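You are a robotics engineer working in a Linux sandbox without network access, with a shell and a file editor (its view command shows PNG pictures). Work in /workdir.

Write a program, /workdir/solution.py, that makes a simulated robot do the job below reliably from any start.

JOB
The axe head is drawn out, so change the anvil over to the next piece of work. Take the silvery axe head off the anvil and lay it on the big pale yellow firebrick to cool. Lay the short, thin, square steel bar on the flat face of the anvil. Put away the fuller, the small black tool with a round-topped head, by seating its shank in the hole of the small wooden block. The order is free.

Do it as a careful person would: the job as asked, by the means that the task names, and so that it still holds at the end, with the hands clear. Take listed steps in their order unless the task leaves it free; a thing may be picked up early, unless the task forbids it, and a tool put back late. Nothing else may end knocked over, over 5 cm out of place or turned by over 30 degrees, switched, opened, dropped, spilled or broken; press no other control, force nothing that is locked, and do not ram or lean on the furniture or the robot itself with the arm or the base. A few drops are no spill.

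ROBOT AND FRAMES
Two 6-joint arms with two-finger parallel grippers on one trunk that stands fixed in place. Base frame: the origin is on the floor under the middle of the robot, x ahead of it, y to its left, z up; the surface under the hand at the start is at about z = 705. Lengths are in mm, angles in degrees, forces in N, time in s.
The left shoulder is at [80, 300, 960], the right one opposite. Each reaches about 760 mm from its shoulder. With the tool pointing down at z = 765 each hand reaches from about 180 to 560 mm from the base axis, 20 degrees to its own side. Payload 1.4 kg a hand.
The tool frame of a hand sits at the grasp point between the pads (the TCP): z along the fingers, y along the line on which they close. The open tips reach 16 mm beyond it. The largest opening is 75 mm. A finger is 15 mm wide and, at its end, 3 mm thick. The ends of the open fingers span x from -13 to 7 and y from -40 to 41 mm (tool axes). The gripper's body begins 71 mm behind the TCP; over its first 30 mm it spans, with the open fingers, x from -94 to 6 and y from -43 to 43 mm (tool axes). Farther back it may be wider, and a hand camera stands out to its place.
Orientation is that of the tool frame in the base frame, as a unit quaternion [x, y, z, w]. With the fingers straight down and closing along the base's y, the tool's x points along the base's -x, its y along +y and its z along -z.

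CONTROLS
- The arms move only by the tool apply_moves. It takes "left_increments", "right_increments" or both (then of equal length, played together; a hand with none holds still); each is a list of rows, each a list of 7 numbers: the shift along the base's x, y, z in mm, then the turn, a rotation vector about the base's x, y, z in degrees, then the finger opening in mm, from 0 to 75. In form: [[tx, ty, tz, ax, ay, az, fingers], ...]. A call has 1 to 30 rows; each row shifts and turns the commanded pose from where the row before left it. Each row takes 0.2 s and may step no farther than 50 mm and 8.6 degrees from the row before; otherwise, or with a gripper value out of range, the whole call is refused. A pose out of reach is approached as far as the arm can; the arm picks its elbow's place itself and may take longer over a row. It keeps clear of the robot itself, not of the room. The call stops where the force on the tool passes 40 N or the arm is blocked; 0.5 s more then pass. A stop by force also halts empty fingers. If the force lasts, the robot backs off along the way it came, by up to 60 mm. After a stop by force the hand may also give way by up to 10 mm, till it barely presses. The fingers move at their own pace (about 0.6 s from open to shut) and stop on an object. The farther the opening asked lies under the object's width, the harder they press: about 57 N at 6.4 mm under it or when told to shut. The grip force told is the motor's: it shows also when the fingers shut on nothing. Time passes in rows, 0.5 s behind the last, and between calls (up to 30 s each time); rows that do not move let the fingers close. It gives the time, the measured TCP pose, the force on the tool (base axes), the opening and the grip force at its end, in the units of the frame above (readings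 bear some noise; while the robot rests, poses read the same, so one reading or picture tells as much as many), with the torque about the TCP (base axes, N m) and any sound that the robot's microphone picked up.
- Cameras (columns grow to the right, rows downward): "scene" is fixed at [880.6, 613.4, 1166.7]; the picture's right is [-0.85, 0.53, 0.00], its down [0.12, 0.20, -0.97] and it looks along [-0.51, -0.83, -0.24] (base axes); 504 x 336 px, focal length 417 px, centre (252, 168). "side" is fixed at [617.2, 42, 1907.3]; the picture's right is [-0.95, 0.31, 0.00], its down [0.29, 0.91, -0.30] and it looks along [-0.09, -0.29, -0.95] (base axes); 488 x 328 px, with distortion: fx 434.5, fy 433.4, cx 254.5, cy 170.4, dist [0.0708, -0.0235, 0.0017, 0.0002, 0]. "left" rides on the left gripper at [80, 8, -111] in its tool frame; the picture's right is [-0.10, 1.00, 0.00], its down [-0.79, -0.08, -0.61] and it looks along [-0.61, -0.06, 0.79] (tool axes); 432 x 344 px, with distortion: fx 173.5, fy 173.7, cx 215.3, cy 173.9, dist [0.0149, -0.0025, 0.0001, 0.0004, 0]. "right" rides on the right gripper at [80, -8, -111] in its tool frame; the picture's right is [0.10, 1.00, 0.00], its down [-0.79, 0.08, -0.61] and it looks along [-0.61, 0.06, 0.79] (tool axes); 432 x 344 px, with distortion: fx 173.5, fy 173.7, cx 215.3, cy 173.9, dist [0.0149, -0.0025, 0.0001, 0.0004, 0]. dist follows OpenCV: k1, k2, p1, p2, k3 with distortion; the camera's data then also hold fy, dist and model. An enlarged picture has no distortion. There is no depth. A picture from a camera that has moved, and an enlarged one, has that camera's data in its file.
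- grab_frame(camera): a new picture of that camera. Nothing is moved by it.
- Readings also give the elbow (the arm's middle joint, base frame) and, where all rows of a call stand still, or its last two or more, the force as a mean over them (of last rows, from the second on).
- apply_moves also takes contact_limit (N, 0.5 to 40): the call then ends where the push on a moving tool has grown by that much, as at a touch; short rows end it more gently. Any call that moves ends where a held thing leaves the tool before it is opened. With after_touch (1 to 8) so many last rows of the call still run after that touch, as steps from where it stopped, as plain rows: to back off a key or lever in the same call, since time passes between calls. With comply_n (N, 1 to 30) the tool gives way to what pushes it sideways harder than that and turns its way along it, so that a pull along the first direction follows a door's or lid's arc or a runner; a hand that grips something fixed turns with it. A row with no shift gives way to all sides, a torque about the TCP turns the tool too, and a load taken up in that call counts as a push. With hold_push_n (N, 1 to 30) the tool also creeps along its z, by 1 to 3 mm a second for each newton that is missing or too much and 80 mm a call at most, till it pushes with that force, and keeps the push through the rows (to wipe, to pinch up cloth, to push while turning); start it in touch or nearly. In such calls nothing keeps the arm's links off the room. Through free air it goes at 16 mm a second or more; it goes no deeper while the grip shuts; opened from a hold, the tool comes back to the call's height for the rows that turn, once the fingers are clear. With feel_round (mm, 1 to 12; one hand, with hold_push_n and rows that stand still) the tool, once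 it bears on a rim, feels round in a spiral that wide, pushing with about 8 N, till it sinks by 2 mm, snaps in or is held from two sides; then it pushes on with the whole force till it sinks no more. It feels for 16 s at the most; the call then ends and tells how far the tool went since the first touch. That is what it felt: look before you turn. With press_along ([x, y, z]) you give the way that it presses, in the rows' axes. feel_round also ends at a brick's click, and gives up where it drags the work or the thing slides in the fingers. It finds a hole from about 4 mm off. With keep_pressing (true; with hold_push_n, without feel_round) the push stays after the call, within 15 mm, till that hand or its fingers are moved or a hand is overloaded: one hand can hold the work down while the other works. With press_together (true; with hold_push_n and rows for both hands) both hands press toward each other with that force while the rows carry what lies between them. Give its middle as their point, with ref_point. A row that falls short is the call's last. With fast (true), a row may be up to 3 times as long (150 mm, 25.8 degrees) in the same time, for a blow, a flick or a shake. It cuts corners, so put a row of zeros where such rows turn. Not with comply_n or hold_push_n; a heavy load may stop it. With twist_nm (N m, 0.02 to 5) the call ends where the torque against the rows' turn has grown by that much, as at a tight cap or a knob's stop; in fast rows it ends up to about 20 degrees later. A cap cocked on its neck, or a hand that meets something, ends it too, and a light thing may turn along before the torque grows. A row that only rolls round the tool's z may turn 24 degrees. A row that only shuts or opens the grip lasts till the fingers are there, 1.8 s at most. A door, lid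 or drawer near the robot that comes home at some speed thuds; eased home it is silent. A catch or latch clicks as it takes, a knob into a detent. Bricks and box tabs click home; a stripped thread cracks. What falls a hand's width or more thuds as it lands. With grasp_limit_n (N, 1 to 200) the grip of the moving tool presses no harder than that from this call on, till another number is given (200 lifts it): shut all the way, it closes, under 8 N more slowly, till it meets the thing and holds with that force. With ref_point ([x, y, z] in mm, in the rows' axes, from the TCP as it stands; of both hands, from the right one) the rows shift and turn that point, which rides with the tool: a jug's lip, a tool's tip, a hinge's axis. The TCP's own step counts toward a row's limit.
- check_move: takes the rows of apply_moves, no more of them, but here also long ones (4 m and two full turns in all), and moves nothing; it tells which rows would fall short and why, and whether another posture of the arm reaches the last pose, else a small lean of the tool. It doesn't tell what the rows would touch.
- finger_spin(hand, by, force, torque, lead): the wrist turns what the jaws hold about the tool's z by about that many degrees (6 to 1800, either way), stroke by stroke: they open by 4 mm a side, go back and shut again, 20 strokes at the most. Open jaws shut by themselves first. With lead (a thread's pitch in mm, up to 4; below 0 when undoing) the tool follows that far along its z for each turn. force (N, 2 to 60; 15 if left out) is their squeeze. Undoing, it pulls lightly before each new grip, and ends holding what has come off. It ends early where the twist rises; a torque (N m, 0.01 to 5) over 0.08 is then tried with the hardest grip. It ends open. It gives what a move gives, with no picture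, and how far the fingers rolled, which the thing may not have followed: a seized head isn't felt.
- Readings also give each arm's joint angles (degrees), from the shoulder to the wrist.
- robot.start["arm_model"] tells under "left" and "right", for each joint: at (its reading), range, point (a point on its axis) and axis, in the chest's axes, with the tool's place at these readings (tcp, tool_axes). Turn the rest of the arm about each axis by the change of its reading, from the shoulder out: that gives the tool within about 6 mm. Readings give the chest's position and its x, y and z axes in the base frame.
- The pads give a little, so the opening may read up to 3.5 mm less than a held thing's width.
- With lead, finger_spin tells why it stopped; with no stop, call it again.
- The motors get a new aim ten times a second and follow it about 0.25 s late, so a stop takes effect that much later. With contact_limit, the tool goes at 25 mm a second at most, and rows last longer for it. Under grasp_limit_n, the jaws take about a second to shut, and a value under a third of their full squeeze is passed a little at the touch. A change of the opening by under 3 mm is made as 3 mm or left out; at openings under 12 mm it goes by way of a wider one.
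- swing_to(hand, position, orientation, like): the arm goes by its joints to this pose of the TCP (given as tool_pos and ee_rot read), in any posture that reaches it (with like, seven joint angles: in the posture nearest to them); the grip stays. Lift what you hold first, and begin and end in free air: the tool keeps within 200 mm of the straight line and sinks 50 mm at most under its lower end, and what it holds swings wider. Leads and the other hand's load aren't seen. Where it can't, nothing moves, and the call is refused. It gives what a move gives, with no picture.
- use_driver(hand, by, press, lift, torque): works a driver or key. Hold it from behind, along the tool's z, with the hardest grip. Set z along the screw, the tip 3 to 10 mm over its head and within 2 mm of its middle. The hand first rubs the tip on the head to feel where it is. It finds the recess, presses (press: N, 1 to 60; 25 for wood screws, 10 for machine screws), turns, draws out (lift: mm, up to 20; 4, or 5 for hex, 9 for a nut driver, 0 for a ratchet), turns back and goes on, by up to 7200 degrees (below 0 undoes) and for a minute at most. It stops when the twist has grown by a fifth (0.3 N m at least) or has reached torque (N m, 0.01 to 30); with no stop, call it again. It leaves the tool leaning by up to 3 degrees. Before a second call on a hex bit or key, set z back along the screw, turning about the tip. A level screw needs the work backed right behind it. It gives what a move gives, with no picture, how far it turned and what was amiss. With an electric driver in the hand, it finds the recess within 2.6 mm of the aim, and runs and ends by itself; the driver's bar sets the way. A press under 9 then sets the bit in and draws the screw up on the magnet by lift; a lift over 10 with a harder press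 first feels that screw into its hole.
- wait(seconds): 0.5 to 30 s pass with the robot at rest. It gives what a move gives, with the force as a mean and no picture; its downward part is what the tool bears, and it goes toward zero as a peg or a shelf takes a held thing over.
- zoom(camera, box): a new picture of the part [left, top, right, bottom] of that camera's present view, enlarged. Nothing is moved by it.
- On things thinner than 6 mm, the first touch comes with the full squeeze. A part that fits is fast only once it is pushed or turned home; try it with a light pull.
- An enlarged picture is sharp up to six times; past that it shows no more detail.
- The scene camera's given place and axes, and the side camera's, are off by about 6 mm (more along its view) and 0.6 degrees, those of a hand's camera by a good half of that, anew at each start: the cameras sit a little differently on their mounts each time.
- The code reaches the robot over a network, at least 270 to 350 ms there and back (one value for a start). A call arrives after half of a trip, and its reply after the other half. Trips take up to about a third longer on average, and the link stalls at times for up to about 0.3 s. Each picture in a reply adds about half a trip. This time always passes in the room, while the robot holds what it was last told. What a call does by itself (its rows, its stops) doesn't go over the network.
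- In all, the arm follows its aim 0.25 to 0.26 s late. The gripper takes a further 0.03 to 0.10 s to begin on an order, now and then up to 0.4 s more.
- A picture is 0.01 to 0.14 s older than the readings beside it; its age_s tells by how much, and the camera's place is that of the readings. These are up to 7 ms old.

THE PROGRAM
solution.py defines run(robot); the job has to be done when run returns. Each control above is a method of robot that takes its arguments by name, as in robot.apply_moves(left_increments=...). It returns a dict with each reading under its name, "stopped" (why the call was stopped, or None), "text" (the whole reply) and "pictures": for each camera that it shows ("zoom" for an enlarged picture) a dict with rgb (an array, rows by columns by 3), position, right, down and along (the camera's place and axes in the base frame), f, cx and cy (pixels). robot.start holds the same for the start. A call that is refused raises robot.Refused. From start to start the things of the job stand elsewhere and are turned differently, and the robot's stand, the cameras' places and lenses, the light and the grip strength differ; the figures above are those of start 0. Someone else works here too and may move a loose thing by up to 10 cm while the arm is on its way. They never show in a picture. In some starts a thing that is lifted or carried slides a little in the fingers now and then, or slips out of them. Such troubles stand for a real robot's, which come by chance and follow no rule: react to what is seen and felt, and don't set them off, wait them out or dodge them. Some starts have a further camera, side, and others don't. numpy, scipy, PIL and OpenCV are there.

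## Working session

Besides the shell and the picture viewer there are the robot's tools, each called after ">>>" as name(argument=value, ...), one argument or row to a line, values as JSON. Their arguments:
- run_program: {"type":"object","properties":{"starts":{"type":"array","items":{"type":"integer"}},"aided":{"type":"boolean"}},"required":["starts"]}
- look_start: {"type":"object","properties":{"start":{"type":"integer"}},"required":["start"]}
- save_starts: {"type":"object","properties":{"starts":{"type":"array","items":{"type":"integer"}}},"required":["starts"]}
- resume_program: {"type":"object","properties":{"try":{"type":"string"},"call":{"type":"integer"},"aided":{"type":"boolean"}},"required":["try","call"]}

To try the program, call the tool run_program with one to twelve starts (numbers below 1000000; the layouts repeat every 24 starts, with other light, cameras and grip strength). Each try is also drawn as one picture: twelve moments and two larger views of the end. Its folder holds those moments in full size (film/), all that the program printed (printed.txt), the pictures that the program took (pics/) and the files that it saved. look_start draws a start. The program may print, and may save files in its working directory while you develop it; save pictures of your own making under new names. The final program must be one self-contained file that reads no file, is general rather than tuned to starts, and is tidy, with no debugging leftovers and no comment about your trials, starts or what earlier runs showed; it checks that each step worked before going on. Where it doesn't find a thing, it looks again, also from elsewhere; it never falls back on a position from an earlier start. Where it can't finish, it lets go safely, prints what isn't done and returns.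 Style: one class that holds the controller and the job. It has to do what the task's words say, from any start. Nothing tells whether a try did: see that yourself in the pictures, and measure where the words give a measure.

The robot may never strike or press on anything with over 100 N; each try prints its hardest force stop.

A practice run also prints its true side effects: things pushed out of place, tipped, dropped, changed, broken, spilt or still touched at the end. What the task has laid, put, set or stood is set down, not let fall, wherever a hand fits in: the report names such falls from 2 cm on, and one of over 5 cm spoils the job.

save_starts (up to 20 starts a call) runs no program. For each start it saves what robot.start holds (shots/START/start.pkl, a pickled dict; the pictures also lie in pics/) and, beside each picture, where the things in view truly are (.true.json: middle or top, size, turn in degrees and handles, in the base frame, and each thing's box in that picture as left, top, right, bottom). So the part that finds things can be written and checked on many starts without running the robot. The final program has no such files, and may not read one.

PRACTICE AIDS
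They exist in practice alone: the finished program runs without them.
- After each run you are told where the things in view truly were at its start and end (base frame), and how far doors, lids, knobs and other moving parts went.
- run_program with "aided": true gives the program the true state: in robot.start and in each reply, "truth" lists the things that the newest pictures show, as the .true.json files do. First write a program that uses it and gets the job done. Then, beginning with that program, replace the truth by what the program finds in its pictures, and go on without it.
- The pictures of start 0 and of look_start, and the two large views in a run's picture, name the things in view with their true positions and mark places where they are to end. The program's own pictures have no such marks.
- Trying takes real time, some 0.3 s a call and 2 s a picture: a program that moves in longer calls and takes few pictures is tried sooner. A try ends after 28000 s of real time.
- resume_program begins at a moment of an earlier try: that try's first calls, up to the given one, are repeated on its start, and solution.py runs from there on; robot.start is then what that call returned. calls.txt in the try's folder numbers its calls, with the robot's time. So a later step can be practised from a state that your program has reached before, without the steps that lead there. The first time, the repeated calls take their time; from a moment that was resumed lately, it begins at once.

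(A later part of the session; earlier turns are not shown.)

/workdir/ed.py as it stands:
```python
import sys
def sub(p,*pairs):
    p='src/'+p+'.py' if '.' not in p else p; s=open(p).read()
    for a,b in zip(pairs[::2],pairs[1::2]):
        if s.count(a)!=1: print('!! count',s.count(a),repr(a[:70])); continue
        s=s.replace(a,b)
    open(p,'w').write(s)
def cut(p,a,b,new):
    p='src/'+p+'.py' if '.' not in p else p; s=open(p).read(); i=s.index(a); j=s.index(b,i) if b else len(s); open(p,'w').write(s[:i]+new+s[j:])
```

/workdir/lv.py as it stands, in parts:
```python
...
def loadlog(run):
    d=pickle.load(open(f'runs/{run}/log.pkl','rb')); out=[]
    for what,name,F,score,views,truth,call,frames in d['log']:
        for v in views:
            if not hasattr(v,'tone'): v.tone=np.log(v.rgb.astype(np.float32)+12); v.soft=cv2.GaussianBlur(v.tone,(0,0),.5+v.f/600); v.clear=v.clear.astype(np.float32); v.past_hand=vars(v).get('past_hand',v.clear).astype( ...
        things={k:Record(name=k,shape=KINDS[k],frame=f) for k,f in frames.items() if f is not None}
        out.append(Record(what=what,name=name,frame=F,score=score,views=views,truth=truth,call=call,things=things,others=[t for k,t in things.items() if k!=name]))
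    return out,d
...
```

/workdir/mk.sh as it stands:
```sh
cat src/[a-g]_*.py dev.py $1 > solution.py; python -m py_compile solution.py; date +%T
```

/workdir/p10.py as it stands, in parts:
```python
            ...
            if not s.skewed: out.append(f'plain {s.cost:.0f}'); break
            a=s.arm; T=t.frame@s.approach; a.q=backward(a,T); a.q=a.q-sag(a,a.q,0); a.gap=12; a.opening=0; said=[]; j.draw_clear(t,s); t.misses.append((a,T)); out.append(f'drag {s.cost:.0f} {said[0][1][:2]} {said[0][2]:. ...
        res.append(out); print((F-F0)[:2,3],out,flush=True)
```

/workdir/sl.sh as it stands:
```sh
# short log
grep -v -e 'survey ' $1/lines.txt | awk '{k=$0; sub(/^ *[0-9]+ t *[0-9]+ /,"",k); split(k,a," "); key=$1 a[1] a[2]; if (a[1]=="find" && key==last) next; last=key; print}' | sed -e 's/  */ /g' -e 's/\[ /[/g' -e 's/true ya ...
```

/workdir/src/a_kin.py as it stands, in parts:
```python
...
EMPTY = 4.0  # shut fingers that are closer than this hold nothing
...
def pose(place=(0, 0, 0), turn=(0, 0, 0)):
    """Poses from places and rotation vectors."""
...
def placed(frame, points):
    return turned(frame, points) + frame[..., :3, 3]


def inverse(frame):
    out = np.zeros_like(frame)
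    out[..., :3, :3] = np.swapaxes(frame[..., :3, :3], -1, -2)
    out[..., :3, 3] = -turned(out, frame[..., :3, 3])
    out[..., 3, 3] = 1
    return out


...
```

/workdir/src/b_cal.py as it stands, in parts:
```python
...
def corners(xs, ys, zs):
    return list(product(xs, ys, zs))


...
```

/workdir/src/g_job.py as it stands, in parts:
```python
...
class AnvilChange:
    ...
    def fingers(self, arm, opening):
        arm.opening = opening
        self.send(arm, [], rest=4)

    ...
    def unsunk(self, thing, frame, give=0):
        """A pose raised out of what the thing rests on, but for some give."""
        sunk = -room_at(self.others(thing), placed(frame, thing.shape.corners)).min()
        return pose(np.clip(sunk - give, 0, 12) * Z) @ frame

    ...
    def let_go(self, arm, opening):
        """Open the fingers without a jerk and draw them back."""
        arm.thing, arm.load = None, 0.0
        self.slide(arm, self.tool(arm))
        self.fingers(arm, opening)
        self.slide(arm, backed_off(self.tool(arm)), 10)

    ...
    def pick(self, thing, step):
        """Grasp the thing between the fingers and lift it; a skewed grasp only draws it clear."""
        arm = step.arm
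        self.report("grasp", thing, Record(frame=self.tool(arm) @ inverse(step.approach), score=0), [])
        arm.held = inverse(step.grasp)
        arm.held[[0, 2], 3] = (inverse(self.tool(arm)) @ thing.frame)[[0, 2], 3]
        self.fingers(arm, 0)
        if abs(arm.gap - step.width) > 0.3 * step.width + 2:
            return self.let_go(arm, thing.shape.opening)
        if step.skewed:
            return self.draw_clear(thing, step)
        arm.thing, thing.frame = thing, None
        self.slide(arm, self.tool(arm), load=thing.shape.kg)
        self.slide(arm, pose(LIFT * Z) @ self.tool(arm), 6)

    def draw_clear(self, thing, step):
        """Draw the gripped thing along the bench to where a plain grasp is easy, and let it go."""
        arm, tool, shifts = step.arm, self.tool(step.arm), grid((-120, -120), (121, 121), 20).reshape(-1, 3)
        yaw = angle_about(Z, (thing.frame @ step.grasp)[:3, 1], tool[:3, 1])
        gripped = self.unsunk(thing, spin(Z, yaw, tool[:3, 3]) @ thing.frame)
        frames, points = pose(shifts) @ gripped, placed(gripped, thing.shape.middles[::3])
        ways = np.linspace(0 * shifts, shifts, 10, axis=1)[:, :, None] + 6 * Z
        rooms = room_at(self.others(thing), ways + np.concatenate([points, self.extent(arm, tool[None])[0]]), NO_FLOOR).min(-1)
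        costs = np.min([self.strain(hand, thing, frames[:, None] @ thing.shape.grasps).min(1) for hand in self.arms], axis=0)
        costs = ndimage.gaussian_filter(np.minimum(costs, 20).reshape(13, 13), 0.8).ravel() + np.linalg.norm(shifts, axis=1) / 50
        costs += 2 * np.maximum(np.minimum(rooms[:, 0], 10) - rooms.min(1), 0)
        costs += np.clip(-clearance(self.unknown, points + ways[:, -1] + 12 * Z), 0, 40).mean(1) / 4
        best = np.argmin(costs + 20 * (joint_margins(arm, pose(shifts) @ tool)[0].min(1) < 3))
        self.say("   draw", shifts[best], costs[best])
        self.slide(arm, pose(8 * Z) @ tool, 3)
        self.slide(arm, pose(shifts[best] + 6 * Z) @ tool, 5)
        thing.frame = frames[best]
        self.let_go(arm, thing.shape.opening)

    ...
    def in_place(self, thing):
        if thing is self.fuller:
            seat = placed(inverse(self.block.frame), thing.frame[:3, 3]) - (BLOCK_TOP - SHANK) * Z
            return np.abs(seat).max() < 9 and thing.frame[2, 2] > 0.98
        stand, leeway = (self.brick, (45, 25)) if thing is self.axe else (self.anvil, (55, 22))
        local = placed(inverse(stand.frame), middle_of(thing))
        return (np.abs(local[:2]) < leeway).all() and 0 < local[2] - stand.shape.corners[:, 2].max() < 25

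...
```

>>> resume_program(
  try="029_start42",
  call=97,
  aided=true,
)

```text
start 42: the program ran to its end; ended at 1334 s after 290 calls; force stops 0; side effects: none; picture: runs/030_start42/film.png
truly, at the start (base frame, mm): axe head forging middle [712.0, -335.0, 926.0], turned -169.0 degrees; yellow firebrick middle [495.0, -141.0, 737.0], turned -135.0 degrees; short square bar middle [580.0, -453.0, 711.0], turned -45.0 degrees; anvil face top [682.0, -331.0, 920.0], turned -79.0 degrees; bottom fuller middle [537.0, 85.0, 740.0], turned -90.0 degrees; hole in the wooden block top [460.0, -389.0, 714.0], turned -135.0 degrees; lid middle [385.0, -470.0, 781.0], turned -135.0 degrees; borax tub middle [385.0, -470.0, 744.0], turned -135.0 degrees; cross-pein hammer middle [665.0, 396.0, 721.0], turned -135.0 degrees; oil tin lid middle [477.0, -598.0, 910.0], turned -135.0 degrees; quench oil tin middle [477.0, -598.0, 800.0], turned -135.0 degrees; ball-pein hammer middle [154.0, -115.0, 717.0], turned -135.0 degrees; forge door middle [166.0, -661.0, 887.0], turned to 0.0 degrees (shut 0.0, open 100.0)
truly, at the end (base frame, mm): axe head forging middle [500.0, -149.0, 781.0], turned -134.0 degrees; yellow firebrick middle [495.0, -141.0, 737.0], turned -135.0 degrees; short square bar middle [680.0, -327.0, 926.0], turned -8.0 degrees; anvil face top [682.0, -331.0, 920.0], turned -79.0 degrees; bottom fuller middle [461.0, -389.0, 749.0], turned -45.0 degrees; hole in the wooden block top [460.0, -389.0, 714.0], turned -135.0 degrees; lid middle [385.0, -470.0, 781.0], turned -135.0 degrees; oil tin lid middle [477.0, -598.0, 910.0], turned -135.0 degrees; borax tub middle [385.0, -470.0, 744.0], turned -135.0 degrees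; quench oil tin middle [477.0, -598.0, 800.0], turned -135.0 degrees; forge door middle [166.0, -661.0, 887.0], turned to 0.0 degrees (shut 0.0, open 100.0); cross-pein hammer middle [665.0, 396.0, 721.0], turned -135.0 degrees
truly, parts that move: forge door turns from 0 (shut) to 100 (open) degrees: 0 at the start, 0 to 0 on the way, 0 at the end; calliper leg turns from 0 (shut) to 60 (open) degrees: 0 at the start, 0 to 0 on the way, 0 at the end; vice jaw slides from 0 (shut) to 80 (open) mm: 0 at the start, 0 to 0 on the way, 0 at the end
calls 290 stops 0 cpu 235
```

```bash
cd /workdir; sh sl.sh runs/030_start42 140 | grep -v -e 'miss False' -e lag -e ' goal ' | head -90
```

```text
 miss True [-1.9 0.3 6.7 0.6 -0.2 0.3]
 24 t 442 find brick [495.1 -141.7 734.5] y 45 t 0 s 1.11 err [0.1 -0.7 -2.5] T -135 t 0
 28 t 450 find axe [499.8 -150.6 774.8] y 46 t 3 s 0.59 err [-0.2 -1.6 -6.2] T -134 t 4
 32 t 473 find bar [676.9 -330.8 922.8] y 171 t 0 s 0.72 err [2.9 -0.8 -3.2] T -9 t 0
 36 t 486 find fuller [585.4 109.7 724.1] y -13 t 122 s 0.95 err [1.4 2.7 -4.9] T 77 t 121
 36 t 486 plan right fuller [601.3 111.1 694.9] y -139 t 133 s 19.25 ch [27.1 4.6 7.5] [-0. -30.7 18.8]
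 39 t 516 rec fuller [584.8 108.1 726.8] y -13 t 121 s 0.95 err [0.8 1.1 -2.2] T 77 t 121
 arrive [2.9 1.8 4.6]
 43 t 531 rec fuller [584. 108.8 727.8] y -14 t 122 s 0.57 err [-0. 1.8 -1.2] T 77 t 121
 43 t 531 grasp fuller [587.5 109.9 731.5] y -13 t 122 s 0.00 gaps [75.1, 75.1]
 52 t 554 find fuller [587.8 106.7 724. ] y -14 t 122 s 0.97 err [1.8 2.7 -5. ] T 77 t 121
 52 t 554 plan left fuller [594.1 86.6 694.8] y 75 t 166 s 19.79 ch [-4.5 7.7 -4.7] [0. 7.3 11.9]
 miss True [-0.1 -0.2 -0.6 -0.1 0.1 -0.1]
 79 t 638 rec fuller [586.7 105. 730.7] y -13 t 122 s 0.67 err [0.7 1. 1.7] T 77 t 121
 arrive [1.1 -1. 2.5]
 84 t 650 rec fuller [587.5 105.4 731. ] y -13 t 122 s 0.54 err [1.5 1.4 2. ] T 77 t 121
 84 t 650 grasp fuller [587.8 104. 733.2] y -13 t 122 s 0.00 gaps [75.1, 75.1]
 draw [-60. 20. 0.] 1.7657224579080215
 96 t 692 find fuller [533.8 124.6 727.6] y -9 t 122 s 0.82 err [0.8 -0.4 -1.4] T 80 t 121
 96 t 692 plan left fuller [533. 119.6 691.9] y -99 t 158 s 17.35 ch [-0. -0. 0.] [-0. 0. 0.]
106 t 729 rec fuller [536.2 126.5 731.8] y -9 t 122 s 0.65 err [3.2 1.5 2.8] T 80 t 121
 arrive [0.3 -0.4 0.4]
115 t 746 rec fuller [535.5 126. 730.8] y -9 t 122 s 0.70 err [2.5 1. 1.8] T 80 t 121
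115 t 746 grasp fuller [536.7 127. 732.7] y -9 t 122 s 0.00 gaps [75.1, 75.1]
126 t 762 held fuller [537.5 125.8 757.6] y -10 t 121 s 0.00 err [2.5 1.8 3.6] T 80 t 120 ch [-0.6 0.5 0.7] [0. 0.5 0.3]
128 t 769 held fuller [399.9 -2. 809. ] y -119 t 93 s 0.00 err [1.9 -1. 5. ] T -10 t 94 ch [1. -0.5 0.1] [-0.2 0.5 -0.2]
133 t 789 laid fuller [405.1 -6.8 728.9] y -120 t 95 s 0.00 gaps [75.1, 43.7]
140 t 804 find fuller [404.8 -7.1 726.3] y -120 t 90 s 0.53 err [0.8 -1.1 1.3] T -30 t 90
140 t 804 plan right fuller [406.2 -8. 697.3] y -30 t 145 s 7.90 ch [-0. -0. 0.] [-0. 0. -0.]
145 t 836 rec fuller [406.4 -6.6 724.6] y -120 t 90 s 0.55 err [2.4 -0.6 -0.4] T -30 t 90
 arrive [-0.3 1.6 -0.2]
148 t 848 rec fuller [405.6 -6.8 725. ] y -120 t 90 s 0.49 err [1.6 -0.8 -0. ] T -30 t 90
148 t 848 grasp fuller [406.2 -4.9 724.5] y -120 t 90 s 0.00 gaps [75.1, 74.9]
152 t 856 held fuller [406.7 -4.5 753. ] y -120 t 91 s 0.00 err [1.7 -0.5 1. ] T -130 t 90 ch [-0.1 0.2 0.2] [-0.1 0.9 0.3]
156 t 873 rec block [459.1 -392.9 725.9] y -135 t 0 s 0.56
157 t 873 held fuller [461.5 -389.4 841.2] y 46 t 1 s 0.00 err [0.5 -3.4 -0.8] T -44 t 1 ch [-1. 0.3 -0.5] [0.2 -0.7 0. ]
160 t 882 held fuller [453.6 -392.1 794.3] y 45 t 1 s 0.00 err [-0.4 -3.1 0.3] T -44 t 1 ch [0.8 -1. -0.3] [-0.5 -0.7 0.2]
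160 t 882 rec block [459. -392.3 726.3] y -135 t 0 s 0.82
 end [-4.8 -1.1 10.6]
162 t 888 held fuller [455.8 -391.6 790.1] y 45 t 1 s 0.00 err [-0.2 -2.6 0.1] T -45 t 0 ch [-0.5 0.9 -0.3] [0.4 0. -0.1]
162 t 888 rec block [459. -391.6 726.5] y -135 t 0 s 0.77
 end [-3.4 -1. 6.2]
164 t 894 held fuller [454.4 -390.2 789.9] y 45 t 1 s 0.00 err [-0.6 -2.2 -0.1] T -45 t 0 ch [0.5 -0.4 -1.1] [-0.2 -0.9 0.1]
164 t 894 rec block [458.6 -391.6 726.5] y -135 t 0 s 0.81
 end [-3.9 0.2 6. ]
 depth [-1.4 -0.3 -14.4]
 seated [1.4 0.2 -34.5]
169 t 922 laid fuller [460. -391.9 748.4] y 45 t 1 s 0.00 gaps [43.7, 74.9]
178 t 948 find fuller [462.6 -391.1 743.6] y 45 t 0 s 0.75 err [1.6 -2.1 -5.4] T -45 t 0
182 t 964 find brick [494.7 -142. 734.8] y 45 t 0 s 1.19 err [-0.3 -1. -2.2] T -135 t 0
186 t 971 find axe [498.9 -150.9 776.9] y 46 t 3 s 0.55 err [-1.1 -1.9 -4.1] T -134 t 4
190 t 992 find bar [677.5 -331. 922.4] y 171 t 0 s 0.73 err [3.5 -1. -3.6] T -9 t 0
190 t 992 plan right bar [677.5 -331. 933.4] y 171 t 115 s 4.44 ch [0. 0. -0.] [-0. 0. 0.]
193 t1007 rec bar [676.9 -331.8 923.9] y 171 t 0 s 0.97 err [2.9 -1.8 -2.1] T -9 t 0
 arrive [2. 0.4 -2.7]
196 t1019 rec bar [676. -330.9 927.7] y 171 t 0 s 0.26 err [2. -0.9 1.7] T -9 t 0
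198 t1026 grasp bar [679.4 -331.7 920.4] y 171 t 1 s 0.00 gaps [23.8, 74.9]
202 t1034 held bar [676.1 -331.9 945. ] y 171 t 1 s 0.00 err [3.1 -0.9 -1. ] T -9 t 1 ch [-0.1 -0. -0. ] [0.1 0.7 0. ]
204 t1038 held bar [676.8 -331.9 1006.1] y 171 t 2 s 0.00 err [2.8 -0.9 0.1] T -9 t 1 ch [-0.6 -0. -0.5] [0.1 0.7 0. ]
210 t1064 laid bar [680.7 -331.8 925.8] y 171 t 1 s 0.00 gaps [11.3, 74.9]
217 t1080 find bar [680.3 -331.5 923.2] y 171 t 0 s 0.67 err [3.3 -0.5 -2.8] T -9 t 0
221 t1092 find fuller [462.5 -390.7 743.2] y 46 t 0 s 0.80 err [1.5 -1.7 -5.8] T -45 t 0
225 t1110 find brick [494.4 -141.6 735.2] y 45 t 0 s 1.03 err [-0.6 -0.6 -1.8] T -135 t 0
229 t1117 find axe [498.9 -150.4 777. ] y 46 t 3 s 0.57 err [-1.1 -1.4 -4. ] T -134 t 4
233 t1139 find bar [681.6 -331.3 922.4] y 171 t 0 s 0.71 err [4.6 -0.3 -3.6] T -9 t 0
233 t1139 plan right bar [681.6 -331.3 933.4] y 171 t 115 s 4.45 ch [0. 0. -0.] [0. 0. -0.]
236 t1153 rec bar [678.8 -331.6 924.9] y 171 t 0 s 0.93 err [1.8 -0.6 -1.1] T -9 t 0
 arrive [1. -0.5 -3.9]
240 t1166 rec bar [678.7 -331.1 925.4] y 171 t 0 s 0.22 err [1.7 -0.1 -0.6] T -9 t 0
242 t1173 grasp bar [680.4 -332. 921.3] y 171 t 1 s 0.00 gaps [24.5, 74.9]
246 t1181 held bar [677.9 -332.8 948.3] y 171 t 1 s 0.00 err [0.9 -0.8 0.3] T -9 t 1 ch [-0.4 -0. -0.2] [0.1 1. 0. ]
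248 t1185 held bar [676.7 -332.4 1007.1] y 171 t 1 s 0.00 err [1.7 -0.4 0.1] T -9 t 1 ch [0.3 -0. 0.3] [0.1 -0.1 0. ]
253 t1206 laid bar [678.4 -331.4 925.5] y 171 t 2 s 0.00 gaps [11.3, 74.9]
260 t1222 find bar [680.5 -330.7 922.7] y 171 t 0 s 0.67 err [3.5 -0.7 -3.3] T -9 t 0
260 t1222 plan right bar [680.5 -330.7 933.7] y 171 t 115 s 4.43 ch [0. 0. 0.] [0. 0. -0.]
263 t1236 rec bar [680. -330.3 923.9] y 171 t 0 s 0.96 err [3. -0.3 -2.1] T -9 t 0
 arrive [0.2 0.8 -2.5]
267 t1250 rec bar [678.5 -330.1 928.2] y 172 t 0 s 0.26 err [1.5 -0.1 2.2] T -9 t 0
269 t1257 grasp bar [681.2 -329.2 920.3] y 171 t 1 s 0.00 gaps [24.5, 74.9]
278 t1290 laid bar [683.4 -326.6 924.9] y 171 t 2 s 0.00 gaps [11.3, 74.9]
285 t1306 find bar [683.7 -327.3 922.8] y 171 t 0 s 0.66 err [3.7 -0.3 -3.2] T -8 t 0
289 t1319 find fuller [462.6 -390.5 743.1] y 45 t 0 s 0.78 err [1.6 -1.5 -5.9] T -45 t 0
errors [array([1.3, -0.1, 1.3, 2.5, 0.5, 6. ]), array([4. , 2.5, -3. , 0.7, -0.1, 2.7])]
```

```bash
cd /workdir && python - <<'E'
exec(open('lv.py').read().split("if __name__")[0])
log,d=loadlog('030_start42')
print([(i,d['calls'][i-1][2]['right_finger_gap']) for i in range(43,48)],[(i,d['calls'][i-1][2]['left_finger_gap']) for i in range(84,90)])
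e=[e for e in log if e.call==190][0]; print(e.things['anvil'].frame[:3,3], placed(inverse(e.things['anvil'].frame),e.frame[:3,3]))
E
```

```text
Traceback (most recent call last):
  File "<stdin>", line 3, in <module>
KeyError: 'right_finger_gap'
```

```bash
cd /workdir && python - <<'E'
exec(open('lv.py').read().split("if __name__")[0])
log,d=loadlog('030_start42')
print([(i,d['calls'][i-1][2].get('right_finger_gap')) for i in range(43,48)],[(i,d['calls'][i-1][2].get('left_finger_gap')) for i in range(84,90)])
e=[e for e in log if e.call==190][0]; print(e.things['anvil'].frame[:3,3], placed(inverse(e.things['anvil'].frame),e.frame[:3,3]))
import glob
for r in sorted(glob.glob('runs/02[69]*/lines.txt')):
    print(r[5:16],[l.split('[')[1].split(']')[0].split()[-1] for l in open(r) if 'survey' in l and ('anvil' in l or 'brick' in l or 'block' in l)])
E
```

```text
[(43, None), (44, 59.0), (45, 59.0), (46, 75.1), (47, 75.1)] [(84, None), (85, 44.5), (86, 44.3), (87, 44.3), (88, 44.3), (89, 44.3)]
[ 675.31 -331.83  922.67] [-0.41  2.28 -0.26]
026_start20 ['735.9', '727.', '917.']
026_start21 ['733.', '725.6', '916.3']
026_start22 ['733.1', '725.1', '914.6']
026_start23 ['734.4', '726.3', '916.3']
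026_start24 ['737.8', '731.8', '917.9']
026_start25 ['735.3', '728.7', '917.2']
029_start41 ['737.9', '734.7', '921.9']
029_start42 ['734.7', '723.9', '921.']
029_start43 ['731.1', '722.8', '913.5']
029_start44 ['735.4', '726.6', '916.4']
029_start45 ['733.6', '724.8', '917.1']
029_start46 ['733.9', '725.3', '915.3']
029_start47 ['735.6', '727.', '919.1']
029_start49 ['733.', '726.5', '918.5']
```

```bash
cd /workdir && python - <<'E'
from ed import *
sub('g_job','and 0 < local[2] - stand.shape.corners[:, 2].max() < 25','and -12 < local[2] - stand.shape.corners[:, 2].max() < 25',
'placed(frame, thing.shape.corners)).min()\n        return pose(np.clip','placed(frame, thing.shape.middles)).min()\n        return pose(np.clip',
'''        if abs(arm.gap - step.width) > 0.3 * step.width + 2:
            return self.let_go(arm, thing.shape.opening)
        if step.skewed:
            return self.draw_clear(thing, step)
''','''        square = abs(arm.gap - step.width) < 0.3 * step.width + 2
        if step.skewed and arm.gap > EMPTY:
            return self.draw_clear(thing, step, square)
        if not square:
            return self.let_go(arm, thing.shape.opening)
''','''    def draw_clear(self, thing, step):
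        """Draw the gripped thing along the bench to where a plain grasp is easy, and let it go."""''',
'''    def draw_clear(self, thing, step, square):
        """Draw the gripped thing along the bench to where a plain grasp is easy; square says that it has turned to the fingers."""''',
'''tool[:3, 1])
        gripped''','''tool[:3, 1]) * square
        gripped''')
sub('p10.py','j.draw_clear(t,s)','j.draw_clear(t,s,True)')
E
sh mk.sh; sed -n '/def pick/,/def below/p' src/g_job.py
```

```text
13:03:23
    def pick(self, thing, step):
        """Grasp the thing between the fingers and lift it; a skewed grasp only draws it clear."""
        arm = step.arm
        self.report("grasp", thing, Record(frame=self.tool(arm) @ inverse(step.approach), score=0), [])
        arm.held = inverse(step.grasp)
        arm.held[[0, 2], 3] = (inverse(self.tool(arm)) @ thing.frame)[[0, 2], 3]
        self.fingers(arm, 0)
        square = abs(arm.gap - step.width) < 0.3 * step.width + 2
        if step.skewed and arm.gap > EMPTY:
            return self.draw_clear(thing, step, square)
        if not square:
            return self.let_go(arm, thing.shape.opening)
        arm.thing, thing.frame = thing, None
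        self.slide(arm, self.tool(arm), load=thing.shape.kg)
        self.slide(arm, pose(LIFT * Z) @ self.tool(arm), 6)

    def draw_clear(self, thing, step, square):
        """Draw the gripped thing along the bench to where a plain grasp is easy; square says that it has turned to the fingers."""
        arm, tool, shifts = step.arm, self.tool(step.arm), grid((-120, -120), (121, 121), 20).reshape(-1, 3)
        yaw = angle_about(Z, (thing.frame @ step.grasp)[:3, 1], tool[:3, 1]) * square
        gripped = self.unsunk(thing, spin(Z, yaw, tool[:3, 3]) @ thing.frame)
        frames, points = pose(shifts) @ gripped, placed(gripped, thing.shape.middles[::3])
        ways = np.linspace(0 * shifts, shifts, 10, axis=1)[:, :, None] + 6 * Z
        rooms = room_at(self.others(thing), ways + np.concatenate([points, self.extent(arm, tool[None])[0]]), NO_FLOOR).min(-1)
        costs = np.min([self.strain(hand, thing, frames[:, None] @ thing.shape.grasps).min(1) for hand in self.arms], axis=0)
        costs = ndimage.gaussian_filter(np.minimum(costs, 20).reshape(13, 13), 0.8).ravel() + np.linalg.norm(shifts, axis=1) / 50
        costs += 2 * np.maximum(np.minimum(rooms[:, 0], 10) - rooms.min(1), 0)
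        costs += np.clip(-clearance(self.unknown, points + ways[:, -1] + 12 * Z), 0, 40).mean(1) / 4
        best = np.argmin(costs + 20 * (joint_margins(arm, pose(shifts) @ tool)[0].min(1) < 3))
        self.say("   draw", shifts[best], costs[best])
        self.slide(arm, pose(8 * Z) @ tool, 3)
        self.slide(arm, pose(shifts[best] + 6 * Z) @ tool, 5)
        thing.frame = frames[best]
        self.let_go(arm, thing.shape.opening)

    def below(self, arm):
```

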